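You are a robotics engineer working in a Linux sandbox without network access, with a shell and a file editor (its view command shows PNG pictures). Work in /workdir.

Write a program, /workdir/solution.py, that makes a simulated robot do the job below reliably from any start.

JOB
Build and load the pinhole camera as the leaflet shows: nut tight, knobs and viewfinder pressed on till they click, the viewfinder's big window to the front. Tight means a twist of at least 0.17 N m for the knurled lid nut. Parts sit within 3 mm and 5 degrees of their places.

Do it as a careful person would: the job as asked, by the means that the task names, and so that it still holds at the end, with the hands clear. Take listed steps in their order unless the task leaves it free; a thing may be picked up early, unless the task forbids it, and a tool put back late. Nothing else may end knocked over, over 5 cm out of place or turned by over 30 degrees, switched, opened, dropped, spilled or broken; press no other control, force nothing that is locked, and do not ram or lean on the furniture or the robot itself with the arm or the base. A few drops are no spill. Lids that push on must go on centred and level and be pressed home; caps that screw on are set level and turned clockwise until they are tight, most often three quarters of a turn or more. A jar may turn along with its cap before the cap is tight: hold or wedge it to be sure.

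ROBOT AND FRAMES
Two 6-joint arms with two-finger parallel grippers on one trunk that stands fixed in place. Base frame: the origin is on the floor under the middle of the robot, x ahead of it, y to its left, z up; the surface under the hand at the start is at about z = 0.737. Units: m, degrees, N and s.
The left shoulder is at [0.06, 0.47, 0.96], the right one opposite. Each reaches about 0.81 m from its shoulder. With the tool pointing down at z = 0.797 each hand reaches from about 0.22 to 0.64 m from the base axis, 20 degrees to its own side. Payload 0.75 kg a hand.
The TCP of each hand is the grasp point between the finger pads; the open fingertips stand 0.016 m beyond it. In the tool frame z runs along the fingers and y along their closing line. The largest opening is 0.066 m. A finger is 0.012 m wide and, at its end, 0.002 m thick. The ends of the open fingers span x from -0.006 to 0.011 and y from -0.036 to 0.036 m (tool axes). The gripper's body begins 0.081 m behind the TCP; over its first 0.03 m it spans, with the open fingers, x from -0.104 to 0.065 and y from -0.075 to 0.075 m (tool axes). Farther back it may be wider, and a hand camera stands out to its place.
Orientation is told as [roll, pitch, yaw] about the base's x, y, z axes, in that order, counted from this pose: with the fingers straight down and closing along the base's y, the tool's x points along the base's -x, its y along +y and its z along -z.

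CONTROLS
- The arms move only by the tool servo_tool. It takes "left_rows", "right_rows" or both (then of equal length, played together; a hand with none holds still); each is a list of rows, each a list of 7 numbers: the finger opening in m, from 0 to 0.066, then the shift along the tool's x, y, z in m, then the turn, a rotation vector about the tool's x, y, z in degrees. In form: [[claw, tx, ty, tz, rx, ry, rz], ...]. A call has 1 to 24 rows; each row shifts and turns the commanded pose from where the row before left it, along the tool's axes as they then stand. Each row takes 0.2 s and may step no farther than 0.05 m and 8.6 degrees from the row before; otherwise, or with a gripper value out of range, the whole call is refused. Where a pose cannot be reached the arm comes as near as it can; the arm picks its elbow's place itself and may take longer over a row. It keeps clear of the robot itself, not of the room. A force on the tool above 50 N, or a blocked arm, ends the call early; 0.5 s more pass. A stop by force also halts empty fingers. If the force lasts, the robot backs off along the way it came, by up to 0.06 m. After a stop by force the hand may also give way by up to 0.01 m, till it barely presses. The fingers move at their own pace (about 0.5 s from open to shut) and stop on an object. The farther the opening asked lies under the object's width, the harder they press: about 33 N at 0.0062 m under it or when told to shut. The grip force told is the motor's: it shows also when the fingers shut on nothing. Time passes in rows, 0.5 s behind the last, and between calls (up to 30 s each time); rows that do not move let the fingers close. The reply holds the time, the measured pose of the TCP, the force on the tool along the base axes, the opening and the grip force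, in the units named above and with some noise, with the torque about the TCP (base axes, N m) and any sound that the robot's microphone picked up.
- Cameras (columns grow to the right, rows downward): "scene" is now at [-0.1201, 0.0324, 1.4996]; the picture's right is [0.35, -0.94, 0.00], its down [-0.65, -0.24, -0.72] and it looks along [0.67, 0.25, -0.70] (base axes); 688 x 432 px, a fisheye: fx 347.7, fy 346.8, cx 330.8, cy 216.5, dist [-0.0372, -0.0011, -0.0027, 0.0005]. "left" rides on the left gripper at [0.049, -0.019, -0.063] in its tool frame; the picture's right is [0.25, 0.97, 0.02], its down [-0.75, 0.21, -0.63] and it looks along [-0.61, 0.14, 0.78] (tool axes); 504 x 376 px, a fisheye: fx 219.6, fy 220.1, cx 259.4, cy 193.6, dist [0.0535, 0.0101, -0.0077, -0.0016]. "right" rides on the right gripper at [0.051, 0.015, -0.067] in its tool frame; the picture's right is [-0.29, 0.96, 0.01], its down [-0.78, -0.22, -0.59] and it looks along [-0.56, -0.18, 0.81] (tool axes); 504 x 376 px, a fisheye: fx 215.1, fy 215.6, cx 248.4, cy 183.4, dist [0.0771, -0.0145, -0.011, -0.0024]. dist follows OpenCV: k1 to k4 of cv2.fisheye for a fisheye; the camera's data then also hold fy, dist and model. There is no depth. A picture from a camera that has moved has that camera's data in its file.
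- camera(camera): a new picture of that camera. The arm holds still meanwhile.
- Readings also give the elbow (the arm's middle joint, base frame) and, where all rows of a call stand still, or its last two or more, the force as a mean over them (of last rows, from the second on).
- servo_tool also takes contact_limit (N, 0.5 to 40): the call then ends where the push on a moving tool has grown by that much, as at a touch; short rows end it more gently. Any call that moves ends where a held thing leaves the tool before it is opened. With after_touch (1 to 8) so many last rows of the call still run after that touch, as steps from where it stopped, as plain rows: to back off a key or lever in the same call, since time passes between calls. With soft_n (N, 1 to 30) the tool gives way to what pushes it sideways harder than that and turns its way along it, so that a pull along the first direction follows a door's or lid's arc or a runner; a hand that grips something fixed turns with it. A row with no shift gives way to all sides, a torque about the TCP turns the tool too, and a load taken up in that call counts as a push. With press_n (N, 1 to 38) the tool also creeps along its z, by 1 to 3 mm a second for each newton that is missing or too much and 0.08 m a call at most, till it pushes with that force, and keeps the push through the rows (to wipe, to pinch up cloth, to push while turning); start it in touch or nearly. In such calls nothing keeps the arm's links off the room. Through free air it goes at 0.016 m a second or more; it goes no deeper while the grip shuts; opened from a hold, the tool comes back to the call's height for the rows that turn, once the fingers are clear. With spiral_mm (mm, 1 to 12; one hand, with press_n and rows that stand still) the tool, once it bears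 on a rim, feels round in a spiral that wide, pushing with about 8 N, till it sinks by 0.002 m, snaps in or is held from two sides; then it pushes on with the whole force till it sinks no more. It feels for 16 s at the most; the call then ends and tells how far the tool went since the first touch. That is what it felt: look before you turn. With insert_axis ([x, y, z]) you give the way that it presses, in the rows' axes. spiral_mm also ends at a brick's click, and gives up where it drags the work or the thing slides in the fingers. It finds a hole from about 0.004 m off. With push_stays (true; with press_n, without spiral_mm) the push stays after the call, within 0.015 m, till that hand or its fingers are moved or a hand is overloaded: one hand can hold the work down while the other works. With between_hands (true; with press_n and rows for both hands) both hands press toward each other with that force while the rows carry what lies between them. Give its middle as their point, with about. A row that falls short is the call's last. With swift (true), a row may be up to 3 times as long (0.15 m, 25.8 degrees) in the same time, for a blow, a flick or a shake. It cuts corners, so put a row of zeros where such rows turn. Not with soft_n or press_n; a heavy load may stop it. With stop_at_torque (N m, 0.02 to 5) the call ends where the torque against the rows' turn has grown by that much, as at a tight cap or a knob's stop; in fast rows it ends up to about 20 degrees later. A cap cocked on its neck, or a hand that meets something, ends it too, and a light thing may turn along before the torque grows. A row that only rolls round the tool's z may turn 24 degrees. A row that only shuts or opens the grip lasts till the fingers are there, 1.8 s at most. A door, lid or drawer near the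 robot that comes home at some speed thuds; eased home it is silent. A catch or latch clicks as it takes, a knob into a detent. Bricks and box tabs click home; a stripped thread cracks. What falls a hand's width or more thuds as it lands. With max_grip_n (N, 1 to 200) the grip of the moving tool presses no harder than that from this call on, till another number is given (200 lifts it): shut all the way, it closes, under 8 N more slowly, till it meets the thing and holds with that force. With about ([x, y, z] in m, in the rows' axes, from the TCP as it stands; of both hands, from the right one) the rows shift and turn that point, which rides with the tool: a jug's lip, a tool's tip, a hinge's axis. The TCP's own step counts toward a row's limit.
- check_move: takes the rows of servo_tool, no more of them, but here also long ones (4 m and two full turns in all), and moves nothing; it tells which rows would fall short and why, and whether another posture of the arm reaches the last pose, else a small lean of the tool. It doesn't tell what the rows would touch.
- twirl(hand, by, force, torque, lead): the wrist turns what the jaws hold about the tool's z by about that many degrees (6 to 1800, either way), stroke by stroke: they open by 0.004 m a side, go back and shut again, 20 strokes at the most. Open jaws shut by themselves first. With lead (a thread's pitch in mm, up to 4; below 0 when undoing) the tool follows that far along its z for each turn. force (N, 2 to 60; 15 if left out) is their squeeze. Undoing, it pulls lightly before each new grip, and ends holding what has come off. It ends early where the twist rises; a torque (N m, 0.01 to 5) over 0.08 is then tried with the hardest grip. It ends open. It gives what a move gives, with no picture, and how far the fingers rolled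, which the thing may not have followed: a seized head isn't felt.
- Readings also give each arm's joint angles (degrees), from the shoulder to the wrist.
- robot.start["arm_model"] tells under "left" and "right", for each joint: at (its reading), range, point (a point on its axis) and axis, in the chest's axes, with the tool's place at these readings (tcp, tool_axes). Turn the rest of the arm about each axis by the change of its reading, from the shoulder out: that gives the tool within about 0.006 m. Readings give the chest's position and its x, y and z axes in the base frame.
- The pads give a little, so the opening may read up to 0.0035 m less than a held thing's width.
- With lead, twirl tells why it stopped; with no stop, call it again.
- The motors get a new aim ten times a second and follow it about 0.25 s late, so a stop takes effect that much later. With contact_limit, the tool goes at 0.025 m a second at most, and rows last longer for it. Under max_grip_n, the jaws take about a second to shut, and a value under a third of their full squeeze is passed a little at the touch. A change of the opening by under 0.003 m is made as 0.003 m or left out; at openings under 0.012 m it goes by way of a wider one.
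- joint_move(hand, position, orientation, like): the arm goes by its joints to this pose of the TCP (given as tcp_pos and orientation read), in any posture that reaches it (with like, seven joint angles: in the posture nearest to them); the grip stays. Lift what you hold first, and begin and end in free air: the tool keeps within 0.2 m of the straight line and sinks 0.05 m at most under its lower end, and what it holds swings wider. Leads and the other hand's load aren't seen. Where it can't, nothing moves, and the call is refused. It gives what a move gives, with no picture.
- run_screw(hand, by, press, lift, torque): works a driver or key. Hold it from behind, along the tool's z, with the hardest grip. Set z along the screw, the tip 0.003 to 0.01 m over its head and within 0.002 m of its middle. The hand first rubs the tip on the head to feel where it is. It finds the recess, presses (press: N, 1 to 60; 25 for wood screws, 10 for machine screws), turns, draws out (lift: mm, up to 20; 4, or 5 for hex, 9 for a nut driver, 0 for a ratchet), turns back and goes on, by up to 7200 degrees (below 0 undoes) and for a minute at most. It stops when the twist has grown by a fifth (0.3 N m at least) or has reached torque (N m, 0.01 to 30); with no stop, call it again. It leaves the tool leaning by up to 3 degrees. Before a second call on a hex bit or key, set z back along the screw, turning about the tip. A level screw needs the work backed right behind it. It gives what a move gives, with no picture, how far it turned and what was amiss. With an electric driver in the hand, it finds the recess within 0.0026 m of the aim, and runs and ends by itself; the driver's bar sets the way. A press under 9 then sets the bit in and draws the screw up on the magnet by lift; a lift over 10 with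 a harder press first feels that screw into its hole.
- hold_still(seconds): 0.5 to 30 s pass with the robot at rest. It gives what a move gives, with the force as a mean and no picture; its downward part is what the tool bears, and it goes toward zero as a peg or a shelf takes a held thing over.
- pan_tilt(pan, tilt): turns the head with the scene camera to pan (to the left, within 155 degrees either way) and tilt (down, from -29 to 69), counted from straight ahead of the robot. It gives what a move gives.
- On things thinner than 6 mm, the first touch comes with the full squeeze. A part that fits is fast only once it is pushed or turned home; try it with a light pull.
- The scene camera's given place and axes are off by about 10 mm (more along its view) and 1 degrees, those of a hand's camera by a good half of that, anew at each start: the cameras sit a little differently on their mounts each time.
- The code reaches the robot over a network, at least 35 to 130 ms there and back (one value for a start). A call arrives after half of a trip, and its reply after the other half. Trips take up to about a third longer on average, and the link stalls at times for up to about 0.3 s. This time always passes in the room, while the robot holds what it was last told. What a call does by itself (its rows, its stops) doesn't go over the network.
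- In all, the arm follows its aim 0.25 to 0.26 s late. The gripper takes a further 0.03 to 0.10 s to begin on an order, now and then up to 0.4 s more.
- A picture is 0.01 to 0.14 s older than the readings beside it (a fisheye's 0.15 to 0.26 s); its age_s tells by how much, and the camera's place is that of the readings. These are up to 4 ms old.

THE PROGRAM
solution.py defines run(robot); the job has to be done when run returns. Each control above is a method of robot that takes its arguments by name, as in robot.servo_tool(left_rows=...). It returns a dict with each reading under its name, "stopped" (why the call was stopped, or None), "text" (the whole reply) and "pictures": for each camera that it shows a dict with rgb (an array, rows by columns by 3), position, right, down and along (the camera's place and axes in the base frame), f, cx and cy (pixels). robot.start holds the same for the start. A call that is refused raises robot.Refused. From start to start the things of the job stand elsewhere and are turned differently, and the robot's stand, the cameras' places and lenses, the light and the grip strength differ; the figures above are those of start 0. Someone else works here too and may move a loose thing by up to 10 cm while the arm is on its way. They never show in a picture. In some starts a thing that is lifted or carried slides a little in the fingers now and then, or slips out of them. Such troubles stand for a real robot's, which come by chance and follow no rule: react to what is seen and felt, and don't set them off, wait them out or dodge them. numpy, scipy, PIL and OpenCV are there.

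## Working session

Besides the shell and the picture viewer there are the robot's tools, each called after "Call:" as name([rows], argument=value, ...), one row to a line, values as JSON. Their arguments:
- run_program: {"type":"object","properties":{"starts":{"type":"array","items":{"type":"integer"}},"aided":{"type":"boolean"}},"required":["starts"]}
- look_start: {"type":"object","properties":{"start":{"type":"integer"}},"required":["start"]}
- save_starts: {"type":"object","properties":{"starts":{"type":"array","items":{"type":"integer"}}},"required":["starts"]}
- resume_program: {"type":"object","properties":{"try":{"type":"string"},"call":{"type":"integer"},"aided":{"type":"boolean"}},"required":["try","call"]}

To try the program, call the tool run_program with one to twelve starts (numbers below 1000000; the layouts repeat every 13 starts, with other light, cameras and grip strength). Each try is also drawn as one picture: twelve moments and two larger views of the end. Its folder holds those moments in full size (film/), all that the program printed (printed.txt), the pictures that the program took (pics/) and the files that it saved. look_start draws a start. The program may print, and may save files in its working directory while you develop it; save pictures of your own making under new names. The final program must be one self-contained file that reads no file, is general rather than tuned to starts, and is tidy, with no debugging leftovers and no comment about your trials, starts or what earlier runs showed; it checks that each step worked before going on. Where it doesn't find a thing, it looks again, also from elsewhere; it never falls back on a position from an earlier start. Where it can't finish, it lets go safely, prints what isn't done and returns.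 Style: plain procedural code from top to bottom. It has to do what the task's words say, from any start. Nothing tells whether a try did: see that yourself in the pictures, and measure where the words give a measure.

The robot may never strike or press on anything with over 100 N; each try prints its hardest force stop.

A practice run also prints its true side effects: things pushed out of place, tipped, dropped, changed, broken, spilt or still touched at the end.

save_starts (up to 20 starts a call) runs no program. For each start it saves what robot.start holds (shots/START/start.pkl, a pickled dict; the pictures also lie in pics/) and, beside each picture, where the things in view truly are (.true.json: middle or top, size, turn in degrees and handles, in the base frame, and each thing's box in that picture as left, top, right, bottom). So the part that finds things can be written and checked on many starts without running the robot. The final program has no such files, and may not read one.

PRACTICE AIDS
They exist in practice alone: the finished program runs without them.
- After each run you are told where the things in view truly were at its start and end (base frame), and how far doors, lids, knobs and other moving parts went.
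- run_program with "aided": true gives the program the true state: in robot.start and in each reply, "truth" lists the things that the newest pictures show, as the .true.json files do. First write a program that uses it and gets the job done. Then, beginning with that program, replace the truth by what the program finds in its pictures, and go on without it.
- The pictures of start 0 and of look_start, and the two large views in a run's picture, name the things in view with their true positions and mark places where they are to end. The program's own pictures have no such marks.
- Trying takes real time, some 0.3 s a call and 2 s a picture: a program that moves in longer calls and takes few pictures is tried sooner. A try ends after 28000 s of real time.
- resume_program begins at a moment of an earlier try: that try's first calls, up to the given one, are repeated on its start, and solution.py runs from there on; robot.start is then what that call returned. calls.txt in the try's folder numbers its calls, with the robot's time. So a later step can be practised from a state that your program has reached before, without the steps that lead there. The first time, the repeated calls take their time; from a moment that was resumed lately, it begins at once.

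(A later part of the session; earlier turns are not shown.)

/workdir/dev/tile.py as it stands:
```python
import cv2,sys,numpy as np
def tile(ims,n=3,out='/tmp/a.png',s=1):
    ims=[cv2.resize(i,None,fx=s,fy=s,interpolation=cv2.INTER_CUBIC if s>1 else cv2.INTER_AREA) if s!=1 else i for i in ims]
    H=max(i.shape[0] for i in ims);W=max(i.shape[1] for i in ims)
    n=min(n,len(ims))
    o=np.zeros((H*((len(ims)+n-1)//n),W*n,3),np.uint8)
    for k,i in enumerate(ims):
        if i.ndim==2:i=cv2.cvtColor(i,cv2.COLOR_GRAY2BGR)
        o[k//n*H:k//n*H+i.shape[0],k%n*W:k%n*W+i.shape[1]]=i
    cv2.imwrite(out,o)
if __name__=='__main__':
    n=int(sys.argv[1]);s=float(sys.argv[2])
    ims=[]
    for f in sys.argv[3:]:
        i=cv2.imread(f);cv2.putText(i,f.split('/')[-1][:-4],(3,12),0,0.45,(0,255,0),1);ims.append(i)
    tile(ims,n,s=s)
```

View /tmp/a.png

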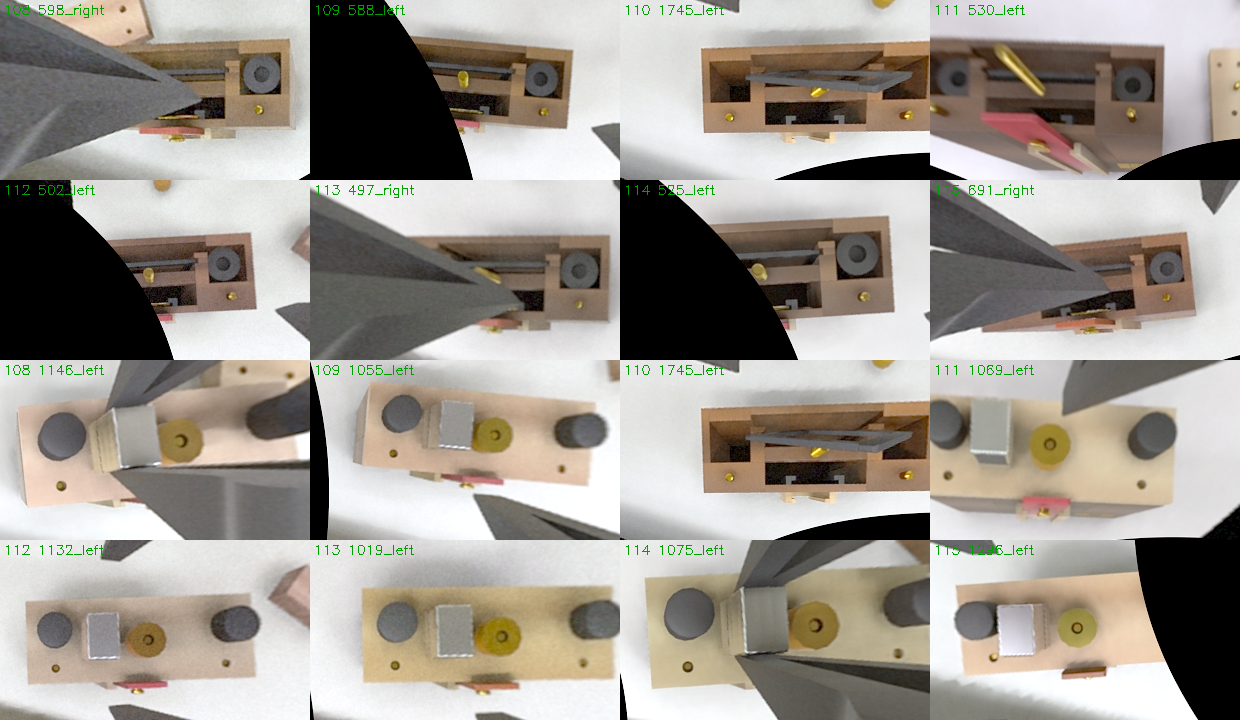

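```bash
cd /workdir && cat src/gg_survey.py src/g_find.py
```

```text
# ---------------------------------------------------------------- searching the table

FIRST_LOOKS = ((0, 60, 0.26), (60, 60, 0.22), (30, 40, 0.23), (-60, 45, 0.22), (120, 65, 0.2), (-120, 65, 0.2))   # side, slope, distance
CLOSE_LOOKS = ((0, 70, 0.19), (100, 70, 0.16), (-100, 70, 0.16), (-10, 30, 0.2), (70, 30, 0.17))
SWEEP = ((0.48, 0.34), (0.7, 0.38), (0.66, 0.12), (0.46, 0.08))
SPOT_HEIGHT = 8 * MM            # of a spot to look at, over the surface that a thing may lie on


def missing(job):
    held = [job[hand]["holds"] for hand in HANDS]
    return [name for name in RESTS if name not in (*job["places"], *job["fitted"], *held)]


def unexplained(job, views):
    """Spots where all views show something that is not known yet, as (point, size) pairs, the likeliest first."""
    grid = np.mgrid[0.24:0.86:0.003, -0.58:0.58:0.003]
    points = np.dstack([*grid, np.full(grid[0].shape, job["table"] + SPOT_HEIGHT)])
    looks, finds = 0, 0
    for view in views:
        pixels = project(view, points)
        known = np.isfinite(cast_all(view, surroundings(job, None), pixels.reshape(-1, 2))[0]).reshape(grid[0].shape)
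        in_sight = ndimage.binary_erosion((sample(view["free"], pixels) > 0.99) & ~known, iterations=3, border_value=1)
        in_sight &= unit(view["pose"][:3, 3] - points)[..., 2] > 0.55
        thing, sharp = (sample(layer, pixels) > 0.5 for layer in standing_out(view))
        coloured = np.abs(tones(sample(view["image"], pixels))[..., 1:]).sum(2) > 0.2
        outlined = ndimage.binary_closing(sharp & in_sight, iterations=4)
        looks, finds = looks + in_sight, finds + (ndimage.binary_dilation(outlined | thing & coloured) & in_sight)
    blobs, count = ndimage.label(ndimage.binary_opening(finds > 0.72 * looks))
    spots = []
    for blob in (blobs == number for number in range(1, count + 1)):
        if blob.sum() >= 14:
            weight = blob.sum() * min(1, looks[blob].mean() / 3) * (1 if blob[:-1, 1:-1].sum() == blob.sum() else 0.005)
            middle = points[blob][ndimage.gaussian_filter(blob * 1.0, 8, mode="constant")[blob].argmax()]
            spots.append((weight, middle, 0.003 * np.sqrt(blob.sum())))
    return [spot[1:] for spot in sorted(spots, key=lambda spot: -spot[0])]


def body_from_afar(job, view):
    """The likeliest pose of the body anywhere on the table, by its colours and its outline. None if nothing is like it."""
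    fits = [(0.0, None)]
    for spot in np.mgrid[0.36:0.7:0.15, -0.375:0.4:0.15].reshape(2, -1).T:
        for area, pose in colour_matches(job, view, "body", UPRIGHT, spot, 0.08)[:3]:
            if area > 0.002 and in_work_area(apply(pose, job["shapes"]["body"]["edge_points"])).all():
                found = fit_edges([view], job["shapes"]["body"], pose, freedom(pose, (10, 10, 10), (1, 1, 8)), reaches=(5, 3, 2))
                fits.append((area * found["share"] ** 2, pose))
    note("body from afar", sorted(round(fit[0] * 1e4) for fit in fits)[::-1])
    return max(fits, key=lambda fit: fit[0])[1]


def spot_body(job, pan):
    """Place the leaflet and the body roughly, from the head's camera. Gives whether something like the body shows."""
    take_reading(job, job["robot"].pan_tilt(pan=pan, tilt=45))
    job.update(places={}, sightings=[], overview=snap(job, "scene"))
    find_leaflet(job, [job["overview"]])
    body = body_from_afar(job, job["overview"])
    if body is not None:
        job["places"]["body"] = body
    return body is not None


def seek_body(job, view):
    """The best fit of the body to a view whose camera may still be some way off its believed place."""
    body, shape = job["places"]["body"], job["shapes"]["body"]
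    starts = [body] + [pose for _, pose in colour_matches(job, view, "body", UPRIGHT, body[:3, 3], 0.11)[:3]]
    best = {"share": 0.0}
    for attempt in range(24):
        start = shift(job["dice"].normal(size=3) * 8 * MM * (attempt >= 4)) @ starts[attempt % 4]
        for pose in (start, spun(start, np.pi)):
            found = fit_edges([view], shape, pose, np.diag([0.02] * 3 + [0.1] * 3), reaches=(24, 16, 10, 5, 3, 2)[2 * (attempt == 0):])
            best = max(best, found, key=lambda fit: fit["share"] * (fit.get("count", 0) > 120))
        if best["share"] > 0.72:
            break
    return best


def study_body(job, looks):
    """Look at the body from several sides with each hand, and calibrate by that. Gives whether all sightings agree."""
    job["stand"] += 1
    views, misfit = [], np.inf
    for hand in nearest_first(job["places"]["body"][:3, 3]):
        make_way(job, hand)
        for side, slope, distance in looks:
            point = apply(job["places"]["body"], 0.055 * Z)
            view = look_at(job, hand, point, distance, slope * DEG, heading(point - SHOULDER[hand]) + side * DEG, ("body",), 0.03)
            found = seek_body(job, view) if view else {"share": 0}
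            if found["share"] > 0.55:
                note_body(job, view, found)
                misfit = calibrate(job)
                views = [{**v, "pose": tool_pose(job, v["camera"], v["q"]) @ job[v["camera"]]["mount"]} for v in views + [view]]
                if missing(job):
                    find_leaflet(job, [job["overview"], *views])
            note("  body", hand, found["share"], misfit, job["scale"], job["table"] / MM, job["places"]["body"][:2, 3] / MM, heading(job["places"]["body"][:, 0]) / DEG)
    if misfit < 2.5 and all(sum(view["camera"] == hand for view in views) >= 3 for hand in HANDS):
        return True
    job["sightings"] = [sighting for sighting in job["sightings"] if sighting["stand"] != job["stand"]]
    return False


def look_near(job, point, distance, slope, axis=None, ignore=()):
    """Look at a point with the nearer hand, or else the other; if an axis (a heading) is given, along it from either end."""
    for hand in nearest_first(point):
        outward = heading(point - SHOULDER[hand])
        make_way(job, hand)
        view = look_at(job, hand, point, distance, slope, None if axis is None else outward + wrap(2 * (axis - outward)) / 2, ignore, 0.012)
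        if view:
            return view
    return None


def see_into(job, holder):
    """Find which of the missing parts stand in a holder."""
    names = [name for name in NESTS[holder][0] if name in missing(job)]
    pose = job["places"][holder]
    side = job["dice"].choice((-30, 30)) * DEG
    view = names and look_near(job, apply(pose, 0.03 * Z), 0.19, 58 * DEG, heading(pose[:, 1]) + side, (holder, *NESTS[holder][0]))
    if view and update_holder(job, [view], holder):
        fill_nests(job, view, holder, names)
    elif view:
        forget(job, holder)


def fill_nests(job, view, holder, names):
    """Match parts to the free nests of a holder, by how their outlines and colours fit a view."""
    nests = [job["places"][holder] @ shift(np.array(nest) * job["scale"] * MM) for nest in NESTS[holder][1]]
    nests = [nest for nest in nests if clearance(job, np.append(apply(nest, 0.012 * Z), 0)[None], (holder,)) > 0.012]
    scores, poses = np.zeros((len(names), len(nests))), {}
    for row, column in np.ndindex(scores.shape):
        for way in range(1 + (names[row] == "shutter")):
            pose = nests[column] @ turn(Z * np.pi * way)
            found = fit_resting(job, [view], names[row], pose, 1.0)
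            score = found["share"] + found["area"] / (1500 * MM ** 2)
            if score > max(0.55, scores[row, column]):
                scores[row, column], poses[row, column] = score, pose
    note("  nests", holder, names, scores.ravel() * 100)
    for row, column in zip(*linear_sum_assignment(scores, maximize=True)):
        if scores[row, column]:
            job["places"][names[row]] = poses[row, column]


def tones_at(job, view, points, placed):
    """The tones with which some points show in a view. None if the hand or one of some (shape, pose) pairs hides any."""
    pixels = project(view, points)
    fingers = ndimage.map_coordinates(view["fingers"], pixels.T[::-1], order=0, cval=np.inf)
    nearest = np.minimum(cast_all(view, placed, pixels)[0], fingers)
    if sample(view["free"], pixels).min() < 0.5 or np.any(nearest < np.linalg.norm(points - view["pose"][:3, 3], axis=1) - 9 * MM):
        return None
    return tones(sample(cv2.GaussianBlur(view["image"], (0, 0), 0.8), pixels))


def peg_evidence(job, view, name, pose):
    """From -1 to 1: how surely a view shows the peg of the lid or the body where a pose has it; 0 if it would be hidden."""
    peg = apply(pose, np.array(PEGS[name]) * job["scale"] * MM)
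    sight = unit(peg - view["pose"][:3, 3])
    across = unit(np.cross(sight, view["pose"][:3, 1]))
    patch = peg + np.mgrid[-4.5:4.6:0.75, -4.5:4.6:0.75].reshape(2, -1).T @ [across, np.cross(sight, across)] * MM
    tone = tones_at(job, view, patch, [(job["shapes"][name], pose), *surroundings(job, name)])
    return 0.0 if tone is None else np.clip((tone[:, 2].std() - 0.06) / 0.03, -1, 1)


def facing_evidence(job, view, name, pose):
    """From -1 to 1: how well the face that a view shows of the shutter or the viewfinder agrees with a pose.

    The shutter has a light boss on its front; the viewfinder has a dark eyehole on its back, and an even window on its front."""
    eye = apply(inv(pose), view["pose"][:3, 3])
    x, z = (np.mgrid[-8:8.1:0.5, 40:60:0.5] if name == "shutter" else np.mgrid[-5.5:5.6:0.5, 10.5:17.6:0.5]).reshape(2, -1)
    face = np.column_stack([x, 0 * x + np.sign(eye[1]) * (2 if name == "shutter" else 13), z]) * job["scale"] * MM
    tone = tones_at(job, view, apply(pose, face), surroundings(job, name))
    if tone is None:
        return 0.0
    squareness = min(1, 2 * abs(unit(eye - face.mean(0))[1])) ** 2
    if name == "shutter":
        return squareness * (eye[1] < 0) * np.clip((np.median(tone[:, 1]) - np.percentile(tone[:, 1], 3) - 0.22) / 0.12, -1, 1)
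    return squareness * np.sign(eye[1]) / 2 * np.clip((np.percentile(tone[:, 0], 65) - np.percentile(tone[:, 0], 3) - 0.38) / 0.2, -1, 1)


def ways_round(job, name, pose):
    """The poses in which the shutter or the viewfinder would have about the same outline as in one pose, which comes first."""
    return [turned_over(job, name, pose, axis) for axis in (0 * X, Z, X, Y)[:4 if name == "shutter" and not holder_of(job, name) else 2]]


def check_way_round(job, name):
    """Look at the front or back of a part whose outline is the same both ways, and turn its known pose round if need be."""
    pose = job["places"][name]
    evidence = np.array([20 * part_skin(job, name, way)[:, 2].min() for way in ways_round(job, name, pose)])
    for side, slope in job["dice"].uniform(-4, 4, (4, 2)) + ((10, 35), (-20, 45), (25, 25), (-5, 50)):
        view = look_near(job, apply(pose, job["shapes"][name]["high"] * 0.7 * Z), 0.15, slope * DEG, heading(pose[:, 1]) + side * DEG, (name,))
        found = view and refit(job, [view], name, pose, freedom(pose, (4, 4, 0.5), (0.1, 0.1, 1)))
        if found and found["share"] < SEEN and np.ptp(evidence) < 0.2:
            return forget(job, name)
        if found and found["share"] > SEEN:
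            evidence += [facing_evidence(job, view, name, way) for way in ways_round(job, name, found["pose"])]
        note("  way round", name, evidence - evidence.min())
        if np.sum(evidence > evidence.max() - 1.3) == 1:
            break
    job["places"][name] = ways_round(job, name, pose)[evidence.argmax()]
    if np.ptp(evidence) > 0.8 or len(evidence) > 2:         # a shutter that lies on its boss is checked again in the hand
        job["either_way"].remove(name)


def holder_of(job, name):
    """The holder that a part stands in, or None."""
    pose = job["places"].get(name)
    for holder, (names, _) in NESTS.items():
        if name in names and pose is not None and holder in job["places"] and abs(pose[2, 2]) > 0.8:
            if distance_to(job["shapes"][holder], job["places"][holder], pose[None, :3, 3])[0] < 0:
                return holder
    return None


def forget(job, name):
    """Take a thing that is no longer where it was as missing, along with the holder it stood in and all else in that."""
    holder = name if name in NESTS else holder_of(job, name)
    note("  forget", name, holder)
    job["forgotten"].append(name)
    for other in [name, holder] + [other for other in job["places"] if holder and holder_of(job, other) == holder]:
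        if other in job["places"]:
            job["last_seen"][other] = job["places"].pop(other)[:3, 3]


def right_way_up(job, views, name, pose):
    """Of a thing's pose and the one upside down with about the same outline: the one that its peg shows, or the handier one."""
    if name in PEGS:
        ways = [(0.3, pose), (0.0, turned_over(job, name, pose, Y))]
        note("  peg", [[round(float(peg_evidence(job, view, name, way[1])), 1) for view in views] for way in ways])
        return max(ways, key=lambda way: way[0] + 0.2 * way[1][2, 2] + sum(peg_evidence(job, view, name, way[1]) for view in views))[1]
    return turned_over(job, name, pose, X * (name in ("mask", "plate", "nut", *REELS) and pose[2, 2] < 0))


def identify(job, spot, size, axis):
    """Look closely at a spot and place the missing thing that lies there. Gives its name or None, and the views taken.

    Unless it is surely seen standing there, a look from another side is added: it may have fallen and lean on something."""
    names, spread, level = missing(job), 0.02 + 0.3 * size, {**job, "table": spot[2] - SPOT_HEIGHT}
    view = look_near(job, spot, 0.17 + 0.5 * size, 60 * DEG, axis)
    views, found = [view], view and recognise(level, [view], names, spot, spread)
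    doubtful = [name for name in SEATS if name in SLIDES or job["forgotten"].count(name) > 1]
    plain = found and found["name"] not in (doubtful if found["share"] > SURE else SEATS)
    if view and not plain and len(names) <= 3:
        views.append(look_near(job, spot, 0.17 + 0.3 * size, 50 * DEG, heading(spot - view["pose"][:3, 3]) + np.pi / 2))
        if views[1]:
            resting = [fit for fit in (found, recognise(level, views[::-1], names, spot, spread)) if fit]
            parts = [name for name in names if name in SEATS and not (found and name == found["name"] == "finder")]
            found = recognise_fallen(job, views, parts, spot, spread, resting)
    note(" spot", spot / MM, size / MM, len(views), found and (found["name"], round(found["share"], 2), round(found["area"] * 1e6), round(float(found["pose"][2, 2]), 1)))
    views = [view for view in views if view]
    if found:
        job["places"][found["name"]] = right_way_up(job, views, found["name"], found["pose"])
    return found and found["name"], views


def tops(job):
    """The spots on the things that a part may have fallen on, as (point, size) pairs."""
    heights = {"slide holder": 16, "knob holder": 18, "lid": LID, "body": TOP + LID * ("lid" in job["fitted"])}
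    return [(np.append(job["places"][name][:2, 3], job["table"] + height * job["scale"] * MM + SPOT_HEIGHT),
< truncated lines 255-284 >
        if name in NESTS:
            see_into(job, name)
        views += close_views
        tried += [] if name in job["places"] else [spot]
    job["unknown_height"] = 0.0
    job["either_way"] |= {"shutter", "finder"} & set(sought)
    job["not_found"] = len(missing(job))
    note("survey", missing(job), against_truth(job))
# ---------------------------------------------------------------- recognising things in pictures

UPRIGHT, UPSIDE_DOWN = np.eye(4), turn(X * np.pi)
ON_FRONT, ON_BACK, ON_LEFT, ON_RIGHT = (turn(axis * np.pi / 2) for axis in (X, -X, Y, -Y))
RESTS = {       # how each thing may lie on the table, the likeliest way first
    "body": [UPRIGHT, ON_BACK, ON_FRONT], "slide holder": [UPRIGHT], "knob holder": [UPRIGHT], "lid": [UPRIGHT],
    "film": [UPRIGHT, ON_FRONT], "spool": [UPRIGHT, ON_FRONT], "nut": [UPRIGHT, ON_FRONT],
    "knob": [UPSIDE_DOWN, ON_FRONT, turn(X * 64 * DEG)], "second knob": [UPSIDE_DOWN, ON_FRONT, turn(X * 64 * DEG)],
    "finder": [UPRIGHT, ON_LEFT, ON_RIGHT, UPSIDE_DOWN, ON_FRONT, ON_BACK],
    "mask": [ON_BACK], "plate": [ON_BACK], "shutter": [ON_BACK, turn(X * 84.5 * DEG), ON_LEFT],
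}
ROUND = ("film", "spool", "nut", "knob", "second knob")
SLIDES = ("mask", "plate", "shutter")
REELS = ("film", "spool")
KNOBS = ("knob", "second knob")
PEGS = {"lid": (-29, 0, 10.5), "body": (0, -2.5, 81)}       # the middles of their brass pegs (mm)
NESTS = {       # what each holder may hold, and where (mm)
    "slide holder": (SLIDES, [(0, -44, 4), (0, 0, 4), (0, 44, 4)]), "knob holder": (KNOBS, [(-22.3, 0, 4), (22.3, 0, 4)]),
}
LEAFLET_INK = [(-0.17, 0.685, 0.29, 0.025, 0.45), (-0.34, 0.065, 0.1, 0.035, 0.3), (-0.06, 0.12, 0.11, 0.07, 0.6), (0.3, 0.12, 0.165, 0.06, 0.5)]
LEAFLET_INK += [(-0.355 + 0.24 * (k % 4), 0.515 - 0.215 * (k // 4), 0.09, 0.055, ink)   # middle and half size in widths, darkness
                for k, ink in enumerate((0.7, 0.4, 0.4, 0.4, 0.4, 0.4, 0.25, 0.3))]
LEAFLET_LEAN = turn(-X * 30 * DEG)


def find_leaflet(job, views):
    """Place the leaflet, which the arms must keep off, by the pattern of its pictures."""
    u, v = np.mgrid[-0.48:0.49:0.04, 0.015:0.72:0.04].reshape(2, -1)
    ink = sum(dark * np.clip(0.5 + np.minimum(a - np.abs(u - x), b - np.abs(v - y)) / 0.04, 0, 1) for x, y, a, b, dark in LEAFLET_INK)
    board = apply(LEAFLET_LEAN, np.column_stack([u, 0 * u, v]))
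    darkness = []
    for view in views:
        light = cv2.GaussianBlur(view["image"].min(2), (0, 0), 2.5) + 0.05
        darkness.append(1 - light / cv2.blur(ndimage.maximum_filter(light, 35), (35, 35)))

    def likeness(guesses):
        x, y, yaw, width = guesses.T[..., None]
        flat = x + 1j * y + np.exp(1j * yaw) * width * (board[:, 0] + 1j * board[:, 1])
        points = np.stack([flat.real, flat.imag, job["table"] + width * board[:, 2]], -1)
        total = 0
        for view, dark in zip(views, darkness):
            pixels = project(view, points)
            seen = np.minimum(sample(dark, pixels), 0.6) - ink.mean()
            total += np.sum(sample(view["free"], pixels) * seen * (ink - ink.mean()), 1) * (0.3 if view["camera"] == "scene" else 1)
        return total

    spread = np.array([0.015, 0.015, 5 * DEG, 0.015])
    guesses = job["dice"].uniform((0.6, -0.3, -130 * DEG, 0.37), (0.95, 0.3, -50 * DEG, 0.47), (8000, 4))
    if "leaflet" in job["places"]:
        guesses = job["leaflet"] + job["dice"].normal(size=(800, 4)) * spread
    for shrink in (1, 0.6, 0.35, 0.2, 0.1):
        best = guesses[np.argsort(-likeness(guesses))[:int(40 * shrink)]]
        guesses = np.repeat(best, 25, 0) + job["dice"].normal(size=(25 * len(best), 4)) * spread * shrink
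    job["leaflet"] = x, y, yaw, _ = best[0]
    job["places"]["leaflet"] = shift(x, y, job["table"]) @ turn(Z * yaw) @ LEAFLET_LEAN
    set_scale(job, job["scale"])


def tones(colours):
    """Brightness and two colour ratios, as logarithms."""
    logs = np.log(np.maximum(colours, 0) + 0.06)
    return np.stack([logs.mean(-1), logs[..., 0] - logs[..., 1], logs[..., 1] - logs[..., 2]], -1)


def standing_out(view):
    """For each pixel, from 0 to 1: how surely it is other than the bare table, and how sharp an edge runs through it."""
    if "stands_out" not in view:
        tone = tones(cv2.GaussianBlur(view["image"], (0, 0), 1.0))
        bare = (view["free"] > 0) & (np.abs(tone) < (0.7, 0.08, 0.08)).all(2)
        for _ in range(3):
            sums = cv2.GaussianBlur(np.dstack([tone * bare[..., None], bare]).astype(np.float32), (0, 0), 16)
            ground = sums[..., :3] / (sums[..., 3:] + 1e-4)
            differs = np.linalg.norm((tone - ground) / (0.2, 0.08, 0.08), axis=2)
            bare &= tone[..., 0] > ground[..., 0] - 0.08
        slope = np.hypot(*np.gradient(tone[..., 0] - cv2.GaussianBlur(tone[..., 0], (0, 0), 3)))
        sharp = slope / max(3.5 * np.median(slope[bare]), 0.01) - 1
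        view["stands_out"] = np.clip([1.25 * (differs - 0.6), 2 * sharp], 0, 1).astype(np.float32)
    return view["stands_out"]


def filled_in(image, radius):
    """An image with its dark patches of up to a radius (in pixels) filled."""
    return cv2.morphologyEx(image, cv2.MORPH_CLOSE, cv2.getStructuringElement(cv2.MORPH_ELLIPSE, (int(radius) * 2 + 1,) * 2))


def patch_gains(job, view, name, point, cell, count):
    """For a square of a view round a point: its rays, and per paint how much better it explains them than what is known."""
    eye = view["pose"][:3, 3]
    across = unit(np.cross(point - eye, view["pose"][:3, 1]))
    steps = np.arange(-count, count + 1)[:, None] * cell
    points = point + steps * across + steps[:, None] * unit(np.cross(point - eye, across))
    pixels = project(view, points)
    alike = np.exp(-0.5 * np.sum(((tones(sample(view["image"], pixels)) - tones(COLOURS)[:, None, None]) / TONE_SPREADS[:, None, None]) ** 2, -1))
    light = sample(view["image"], pixels).mean(2) + 0.02
    alike[BLACK] = np.maximum(alike[BLACK], light < 0.16)
    thing, sharp = (sample(layer, pixels) for layer in standing_out(view))
    gains = thing * (1.1 + alike) - 1
    dark = 2.6 - 3.3 * light / filled_in(light, 0.02 / cell)
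    gains[CHROME] = filled_in(sharp, 0.008 / cell) * 1.4 * alike[CHROME] - 0.6      # chrome shows by its edges
    gains[BLACK] = np.minimum(gains[BLACK], dark)                                   # a wide shade is not black
    depth, paint, _ = (a.reshape(thing.shape) for a in cast_all(view, surroundings(job, name), pixels.reshape(-1, 2)))
    gains = np.where(np.isfinite(depth), alike - np.take_along_axis(alike, paint[None], 0) - 0.2, gains)
    if name == "mask":                                                              # its thin bars blur into the wood behind them
        gains[BLACK] = np.where(np.isin(paint, LIGHT_WOODS), np.minimum(dark, 1), gains[BLACK])
    ways = unit(points - eye)
    hidden = (depth < length(point - eye) - 0.01) & (depth * ways[..., 2] > point[2] - eye[2] + 2 * MM)
    return ways, (gains * sample(view["free"], pixels) * ~hidden * cell ** 2).astype(np.float32)


def colour_fit(job, views, name, pose):
    """The area (m2) of the pictures that a thing at a pose explains by its colours, less the area that speaks against it."""
    shape, total = job["shapes"][name], 0.0
    for view in views:
        ways, gains = patch_gains(job, view, name, apply(pose, shape["middle"]), shape["radius"] / 45, 45)
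        paint = cast(shape, apply(inv(pose), view["pose"][:3, 3]), ways.reshape(-1, 3) @ pose[:3, :3])[1].reshape(1, 91, 91)
        total += float(np.sum(np.take_along_axis(gains, paint, 0) * (paint >= 0)))
    return total


def colour_matches(job, view, name, rest, spot, spread):
    """For each heading, the place near a spot where a thing that rests one way best explains a view, as (area, pose), best first."""
    shape, eye = job["shapes"][name], view["pose"][:3, 3]
    rest = rest @ shift(-shape["middle"])
    point = np.append(spot[:2], job["table"] - apply(rest, shape["edge_points"])[:, 2].min() + shape["low"][2])
    spare = int(spread / shape["radius"] * 18) + 1
    ways, gains = patch_gains(job, view, name, point, shape["radius"] / 18, 18 + spare)
    matches = []
    for yaw in range(0, 360, 360 if name in ROUND and abs(rest[2, 2]) > 0.9 else 12):
        pose = shift(point) @ turn(Z * yaw * DEG) @ rest
        paint = cast(shape, apply(inv(pose), eye), ways[spare:-spare, spare:-spare].reshape(-1, 3) @ pose[:3, :3])[1].reshape(37, 37)
        areas = sum(cv2.matchTemplate(gains[k], (paint == k).astype(np.float32), cv2.TM_CCORR) for k in {0, *paint[paint >= 0]})
        row, column = np.unravel_index(areas.argmax(), areas.shape)
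        way = ways[row + 18, column + 18]
        matches.append((float(areas.max()), shift(eye + way * (point[2] - eye[2]) / way[2] - point) @ pose))
    return sorted(matches, key=lambda match: -match[0])


def spun(pose, angle):
    """A pose turned about the upright through its origin."""
    return moved(pose, np.append(0 * X, angle * Z))


def fit_resting(job, views, name, pose, spread=4):
    """Fit the outline of a thing that rests at about a pose. Adds the area that its colours explain."""
    tilt = 1.5 if name in SLIDES else 0.1
    found = refit(job, views, name, pose, freedom(pose, (spread, spread, 0.3), (tilt, tilt, 2 * spread)), 0.65, 3)
    return {**found, "area": colour_fit(job, views, name, found["pose"]) / len(views)}


def merit(found):
    return max(found["area"], 0.0) * found["share"] * (found["share"] > SEEN)


def is_possible(job, name, pose):
    """Whether a thing at a pose would keep out of the table and the other things."""
    skin = part_skin(job, name, pose)
    return min(skin[:, 2].min() - job["table"], clearance(job, skin, (name, "leaflet"))) > -6 * MM


def recognise(job, views, names, spot, spread):
    """Which of some things rests near a spot in one view or two, and at what pose. None if no one's outline is there."""
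    matches, unusual = [], 0.7 if len(views) == 1 else 0.88
    for name in names:
        for rank, rest in enumerate(RESTS[name]):
            area, pose = colour_matches(job, views[0], name, rest, spot, spread)[0]
            matches.append((area, unusual if rank or name in SLIDES else 1.0, name, rest, pose))
    most, best = 80 * MM ** 2, None
    for area, odds, name, rest, pose in sorted(matches, key=lambda match: -match[0] * match[1])[:10]:
        if area * odds > most:
            closer = colour_matches(job, views[0], name, rest, apply(pose, job["shapes"][name]["middle"]), 8 * MM)
            for _, pose in closer[:20 if name == "finder" else 5]:
                found = fit_resting(job, views, name, pose)
                if odds * merit(found) > most and is_possible(job, name, found["pose"]):
                    most, best = odds * merit(found), {**found, "name": name}
    return best


def surface_points(shape):
    """Points spread evenly over a shape's faces (counted from its middle), their outward directions and their paints."""
    grid, found = np.mgrid[-1:1:90j, -1:1:90j].reshape(2, -1).T * shape["radius"], []
    for out in np.vstack([np.eye(3), -np.eye(3)]):
        ways = unit(grid @ np.array([np.roll(out, 1), np.roll(out, 2)]) - 10 * out)
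        depth, paint = cast(shape, shape["middle"] + 10 * out, ways)
        found.append(np.column_stack([10 * out + ways * depth[:, None], 0 * ways + out, paint])[paint >= 0])
    found = np.random.default_rng(0).permutation(np.vstack(found))[:300]
    return found[:, :3], found[:, 3:6], found[:, 6].astype(int)


def turned_over(job, name, pose, axis):
    """A thing's pose after half a turn about one of its own axes through its middle."""
    middle = job["shapes"][name]["centres"][0] if name in PEGS else job["shapes"][name]["middle"] * (1, 0, 1)
    return pose @ shift(middle) @ turn(axis * np.pi) @ shift(-middle)


def likely_poses(job, views, name, spot, spread):
    """Poses near a spot, at any tilt and height, at which a thing best explains the colours of several views."""
    shape, dice = job["shapes"][name], job["dice"]
    points, normals, paints = surface_points(shape)
    cell = (spread + shape["radius"] + 0.02) / 100
    patches = [(view["pose"][:3, 3], *patch_gains(job, view, name, spot, cell, 100)) for view in views]
    places, turns, broods = spot + dice.uniform((-1, -1, -0.3), (1, 1, 0.7), (8000, 3)) * spread, Rotation.random(8000, dice), 8000
    for blur, keep in zip(shape["radius"] * np.geomspace(0.2, 0.015, 16), np.geomspace(150, 8, 16).astype(int)):
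        axes = turns.as_matrix().transpose(0, 2, 1)
        spots, facings, scores = points @ axes, normals @ axes, 0
        places[:, 2] = np.maximum(places[:, 2], job["table"] - 2 * MM - spots[..., 2].min(1))
        for eye, ways, gains in patches:
            seen = (spots + places[:, None] - eye) @ unit([ways[-1, 100] - ways[0, 100], ways[100, -1] - ways[100, 0], ways[100, 100]]).T
            cells = np.clip(seen[..., :2] / seen[..., 2:] * length(spot - eye) / cell + 100.5, 0, 200).astype(int)
            soft = ndimage.gaussian_filter(ndimage.maximum_filter(gains, (1, *[int(blur / cell) + 1] * 2)), (0, blur / cell / 2, blur / cell / 2))
            scores += np.sum(soft[paints, cells[..., 0], cells[..., 1]] * np.maximum(facings @ unit(eye - places)[..., None], 0)[..., 0], 1)
        best = np.arange(broods) * (len(scores) // broods) + scores.reshape(broods, -1).argmax(1)
        best = best[np.argsort(-scores[best])[:keep]]
        poses = [frame(*axes[k], places[k]) @ shift(-shape["middle"]) for k in best]
        steps = dice.normal(size=(20 * keep, 6)) * blur * (np.arange(20 * keep) % 20 > 0)[:, None]
        places, broods = places[best.repeat(20)] + steps[:, :3], keep
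        turns = Rotation.from_rotvec(1.5 * steps[:, 3:] / shape["radius"]) * turns[best.repeat(20)]
    return poses


def recognise_fallen(job, views, names, spot, spread, resting):
    """Which of some things shows near a spot in several views, however it lies or leans, and at what pose. None if none does.

    The best of some resting poses that single views gave is kept unless another pose fits clearly better."""
    fits = [(1.2, fit["name"], fit_resting(job, views, fit["name"], fit["pose"])) for fit in resting]
    for name in names:
        for pose in likely_poses(job, views, name, spot, spread):
            for start in (turned_over(job, name, pose, axis) for axis in (0 * X, X, Y, Z)[:4 if name in ("shutter", "lid") else 1]):
                found = refit(job, views, name, start, freedom(start, (3, 3, 3), (6, 6, 6), job["shapes"][name]["middle"]), 0.65, 2)
                if found["share"] > SURE and is_possible(job, name, found["pose"]):
                    fits.append((1.0, name, {**found, "area": colour_fit(job, views, name, found["pose"]) / len(views)}))
    fits = [(odds * merit(found) * found["share"], {**found, "name": name}) for odds, name, found in fits if merit(found) > 60 * MM ** 2]
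    return max(fits, key=lambda fit: fit[0], default=(0, None))[1]
```

```bash
cd /workdir && cat dev/w.py; awk '{print}' runs/039_start110/calls.txt | sed -n 195,260p | cut -c1-150
```

```text
import sys,glob,pickle,time,json,os;sys.path.insert(0,'/workdir/dev')
for f in sorted(glob.glob('/workdir/src/*.py')): exec(compile(open(f).read(),f,'exec'))
_mv=make_view
exec(open('/workdir/dev/harness.py').read())
make_view=_mv
def note(*a): print(' '.join(('%.3g' % x if isinstance(x, float) else str(x)) for x in a))
from tile import tile
_s=open('/workdir/dev/v.py').read()
exec(_s[_s.index('def draw'):_s.index('def tpose')]+_s[_s.index('def refine'):]);F6=np.diag([.02]*3+[.1]*3)
def load(d):
    if not os.path.isdir(d): d=sorted(glob.glob('/workdir/runs/'+d.replace('_','_start')))[-1]
    D=pickle.load(open(d+'/dev.pkl','rb'));D['dir']=d
    for c in('left','right','scene'):
        fs=sorted(glob.glob(d+'/pics/*_%s.png'%c),key=lambda f:int(os.path.basename(f).split('_')[0]))
        js=[json.load(open(f[:-3]+'json')) if os.path.exists(f[:-3]+'json') else None for f in fs];k=0
        for r in D['views']:
            if r['camera']==c:
                m=[i for i,j in enumerate(js) if j and all(j.get(x)==(list(r['picture'][x]) if x!='age_s' else r['picture'].get(x)) for x in('position','along','age_s'))]
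                r['file']=fs[m[-1]] if m else fs[min(k+(r['n']>0),len(fs)-1)];k+=r['n']>0
    return D
def jobat(D,rec,final=False):
    job=copy.deepcopy(rec['job'])
    if final:
        last=D['views'][-1]['job']
        for h in HANDS:
            for k in('offsets','mount','fingers_seen'):job[h][k]=last[h][k]
        for k in('table','scale'):job[k]=last[k]
    job.setdefault('leaflet',(.8,0,0,.42));job.setdefault('dice',np.random.default_rng(0));job.setdefault('fitted',[]);job['sounds']='';job.setdefault('last_seen',{});job.setdefault('either_way',set())
    set_scale(job,job['scale']);return job
def getview(D,rec,final=False):
    if isinstance(rec,int): rec=[r for r in D['views'] if r['n']>=rec][0]
    job=jobat(D,rec,final)
    rgb=np.ascontiguousarray(cv2.imread(rec['file'])[...,::-1])
    v=make_view(job,rec['camera'],{**rec['picture'],'rgb':rgb});v.update(n=rec['n'],tag=rec['tag'],truth=rec['truth'])
    return job,v
def pic(v,gam=.6,label=None,flip=True):
    im=(255*(v['rgb'][...,::-1]/255.)**gam).astype(np.uint8)
    if flip and v['camera']!='scene':im=im[::-1,::-1]
    im=im.copy();cv2.putText(im,label or '%s %s'%(v['n'],v['tag']),(3,14),0,.5,(0,255,0),1);return im
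def virt(v,target,half,n=300,gam=.6,label=None,asp=1):
    p=v['pose'][:3,3];a=unit(np.array(target)-p);r=unit(np.cross(a,Z));d=np.cross(a,r)
    u,w=np.meshgrid(np.linspace(-half,half,n),np.linspace(-half*asp,half*asp,int(n*asp)))
    uv=project(v,np.array(target)+u[...,None]*r+w[...,None]*d).astype(np.float32)
    im=cv2.remap(np.ascontiguousarray(v['image'][...,::-1]),uv[...,0],uv[...,1],cv2.INTER_CUBIC)
    im=(255*np.clip(im*.85,0,1)**gam).astype(np.uint8)
    if label:cv2.putText(im,label,(3,14),0,.45,(0,120,0),1)
    return im
if os.path.exists('/tmp/a.png'):os.remove('/tmp/a.png')
RUNS=['012_1']+['013_%d'%k for k in(0,2,3,4,5,6,7,8,9,10,11,12)];RUNS[0],RUNS[1]=RUNS[1],RUNS[0]
def truthat(D,n,name):
    best=None
    for k,_,_,r in D['calls']:
        for t in r.get('truth') or []:
            if NAMES.get(t['name'])==name and (best is None or abs(k-n)<best[0]):best=(abs(k-n),t)
def offset(D):
    job=jobat(D,D['views'][-1]);return apply(job['places']['body'],np.array([0,-4,45.5])*MM*job['scale'])-D['truth']['body']['centre']
def stateat(D,n):
    job=jobat(D,[v for v in D['views'] if v['n']<=n][-1])
    r=[c for c in D['calls'] if c[0]<=n and 'left_joint angles' in c[3]][-1][3]; take_reading(job,r); return job
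def series(D,name,a,b):
    job=jobat(D,D['views'][-1]);last=None
    for k,_,_,r in D['calls']:
        ts={NAMES.get(t['name']):t for t in r.get('truth') or []}
        if a<=k<=b and name.replace('second ','') in ts and 'body' in ts:
            DEV['truth']=ts;DEV['last_truth']=r['truth'];s=rel_truth(job,name)[9:]
            if s!=last:print(k,s,end='; ')
            last=s
    print()
def sight_views(D,n):
    recs=[r for r in D['views'] if r['n']<=n][-3:]
    job=jobat(D,recs[-1]);hand=[h for h in HANDS if job[h]['holds']][0]
    recs=[r for r in recs if np.abs(r['job'][hand]['q']-job[hand]['q']).max()<.15*DEG and r['n']>n-14]
    return job,hand,[getview(D,r)[1] for r in recs]
def overlay(v,target,half,placed,n=400,label=None):
    im=virt(v,target,half,n,label=label)
    p=v['pose'][:3,3];a=unit(np.array(target)-p);r=unit(np.cross(a,Z));d=np.cross(a,r)
    for (shape,pose,others),col in zip(placed,((0,255,0),(0,0,255),(255,0,0))):
        for w in apply(pose,outline(v,shape,pose,others)[0]):
            w=p+(w-p)*((target-p)@a)/((w-p)@a)-target
            cv2.circle(im,(int((w@r/half+1)*n/2),int((w@d/half+1)*n/2)),1,col,-1)
    return im
195 497.5 s servo_tool
196 499.4 s servo_tool
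197 499.5 s camera
198 505.5 s servo_tool
199 507.7 s servo_tool
200 507.8 s camera
201 510.4 s servo_tool
202 516.2 s servo_tool
203 518.4 s servo_tool
204 522.2 s servo_tool
205 523.9 s servo_tool
206 526.5 s servo_tool
207 527.9 s servo_tool
208 531.7 s servo_tool
209 531.8 s camera
210 534.6 s servo_tool
211 534.7 s camera
212 539.1 s servo_tool
213 539.2 s camera
214 543.4 s servo_tool
215 543.4 s camera
216 548.2 s servo_tool
217 550.9 s servo_tool
218 551.0 s camera
219 556.5 s servo_tool
220 556.6 s camera
221 559.8 s servo_tool
222 559.9 s camera
223 564.1 s servo_tool
224 564.2 s camera
225 569.1 s servo_tool
226 572.6 s servo_tool
227 572.8 s camera
228 579.0 s servo_tool
229 579.1 s camera
230 584.8 s servo_tool
231 585.6 s servo_tool
232 585.9 s camera
233 592.7 s servo_tool
234 597.7 s servo_tool
235 597.9 s camera
236 603.7 s servo_tool
237 605.5 s servo_tool
238 605.8 s camera
239 612.4 s servo_tool
240 617.0 s servo_tool
241 617.1 s camera
242 620.4 s servo_tool
243 620.5 s camera
244 628.3 s servo_tool
245 632.5 s servo_tool
246 632.6 s camera
247 638.3 s servo_tool
248 639.2 s servo_tool
249 639.3 s camera
250 645.7 s servo_tool
251 650.3 s servo_tool
252 650.4 s camera
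253 656.1 s servo_tool
254 657.9 s servo_tool
255 658.0 s camera
256 665.6 s servo_tool
257 670.6 s servo_tool
258 670.8 s camera
259 676.5 s servo_tool
260 677.3 s servo_tool
```

```bash
cd /workdir && sed -n 150,196p runs/039_start110/calls.txt | tr '\n' ';'; echo; ls runs/039_start110/pics/*.png | xargs -n1 basename | sort -n | awk -F_ '$1>=160 && $1<=260' | tr '\n' ' '; cat dev/tile.py; sed -n 250,292p src/gg_survey.py
```

```text
150 410.3 s servo_tool;151 410.5 s camera;152 417.1 s servo_tool;153 420.8 s servo_tool;154 420.9 s camera;155 426.2 s servo_tool;156 426.3 s camera;157 428.1 s servo_tool;158 430.0 s servo_tool;159 431.4 s servo_tool;160 432.9 s servo_tool;161 434.3 s servo_tool;162 436.5 s servo_tool;163 437.9 s servo_tool;164 439.2 s servo_tool;165 440.2 s servo_tool;166 443.9 s servo_tool;167 444.0 s camera;168 449.6 s servo_tool;169 450.4 s servo_tool;170 451.9 s servo_tool;171 457.9 s servo_tool;172 461.3 s servo_tool;173 461.5 s camera;174 467.4 s servo_tool;175 469.2 s servo_tool;176 469.4 s camera;177 471.0 s servo_tool;178 472.5 s servo_tool;179 473.9 s servo_tool;180 475.4 s servo_tool;181 476.8 s servo_tool;182 478.3 s servo_tool;183 479.7 s servo_tool;184 481.1 s servo_tool;185 482.6 s servo_tool;186 484.0 s servo_tool;187 485.4 s servo_tool;188 486.9 s servo_tool;189 488.9 s servo_tool;190 490.3 s servo_tool;191 491.7 s servo_tool;192 493.1 s servo_tool;193 494.6 s servo_tool;194 496.1 s servo_tool;195 497.5 s servo_tool;196 499.4 s servo_tool;
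162_left.png 165_left.png 169_left.png 172_left.png 176_right.png 178_right.png 181_right.png 183_right.png 187_right.png 190_left.png 192_left.png 204_left.png 211_right.png 214_right.png 236_right.png 239_right.png 249_left.png 251_left.png 254_left.png 256_left.png 259_right.png import cv2,sys,numpy as np
def tile(ims,n=3,out='/tmp/a.png',s=1):
    ims=[cv2.resize(i,None,fx=s,fy=s,interpolation=cv2.INTER_CUBIC if s>1 else cv2.INTER_AREA) if s!=1 else i for i in ims]
    H=max(i.shape[0] for i in ims);W=max(i.shape[1] for i in ims)
    n=min(n,len(ims))
    o=np.zeros((H*((len(ims)+n-1)//n),W*n,3),np.uint8)
    for k,i in enumerate(ims):
        if i.ndim==2:i=cv2.cvtColor(i,cv2.COLOR_GRAY2BGR)
        o[k//n*H:k//n*H+i.shape[0],k%n*W:k%n*W+i.shape[1]]=i
    cv2.imwrite(out,o)
if __name__=='__main__':
    n=int(sys.argv[1]);s=float(sys.argv[2])
    ims=[]
    for f in sys.argv[3:]:
        i=cv2.imread(f);cv2.putText(i,f.split('/')[-1][:-4],(3,12),0,0.45,(0,255,0),1);ims.append(i)
    tile(ims,n,s=s)

def tops(job):
    """The spots on the things that a part may have fallen on, as (point, size) pairs."""
    heights = {"slide holder": 16, "knob holder": 18, "lid": LID, "body": TOP + LID * ("lid" in job["fitted"])}
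    return [(np.append(job["places"][name][:2, 3], job["table"] + height * job["scale"] * MM + SPOT_HEIGHT),
             2 * job["shapes"][name]["high"][:2].max()) for name, height in heights.items() if name in job["places"]]


def remoteness(job, spot):
    """From 0 to 1.5: how far a spot lies from where the missing things were last."""
    return min(float(np.clip(length((spot - job["last_seen"].get(name, spot))[:2]) / 0.2 - 0.6, 0, 1.5)) for name in missing(job))


def survey(job):
    """Sweep the table with both hands' cameras, then take a close look at whatever is not known yet."""
    sought, views, tried = missing(job), [], []
    print("Searching for the " + (", the ".join(sought) if len(sought) < len(SEATS) else "parts") + ".")
    for hand in HANDS:
        rise(job, hand, max(0.0, job["table"] + 0.12 - tool_pose(job, hand)[2, 3]))
    job["unknown_height"] = UNKNOWN_HEIGHT
    for hand in sorted(HANDS, key=lambda hand: -np.abs(job[hand]["q"] - PARKED).max()):
        make_way(job, hand)
        for x, y in SWEEP + job["dice"].uniform(-0.02, 0.02, (len(SWEEP), 2)):
            views.append(look_at(job, hand, np.array([x, -SIDE[hand] * y, job["table"]]), 0.33, 62 * DEG, SIDE[hand] * 10 * DEG, ("body",), 0.03))
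    views = [view for view in views if view]
    find_leaflet(job, [job["overview"], *views])
    for holder in set(NESTS) & set(job["places"]):
        see_into(job, holder)
    while missing(job) and len(tried) < 2 * len(sought) + 7:
        spots = unexplained(job, views)[:len(sought) + 4] + tops(job) * (len(sought) <= 3)
        spots = [(sum(length(spot - other) < 0.02 for other in tried), spot, size) for spot, size in spots]
        visits, spot, size = min(spots, key=lambda option: option[0] + remoteness(job, option[1]), default=(3, None, 0))
        if visits > 2:
            break
        name, close_views = identify(job, spot, size, job["dice"].uniform(0, np.pi) if visits else None)
        if name in NESTS:
            see_into(job, name)
        views += close_views
        tried += [] if name in job["places"] else [spot]
    job["unknown_height"] = 0.0
    job["either_way"] |= {"shutter", "finder"} & set(sought)
    job["not_found"] = len(missing(job))
    note("survey", missing(job), against_truth(job))
```

```bash
cd /workdir && cd runs/039_start110/pics && python3 ../../../dev/tile.py 3 0.85 190_left.png 192_left.png 204_left.png 211_right.png 214_right.png 236_right.png 239_right.png 249_left.png 251_left.png
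```

```text
(no output)
```

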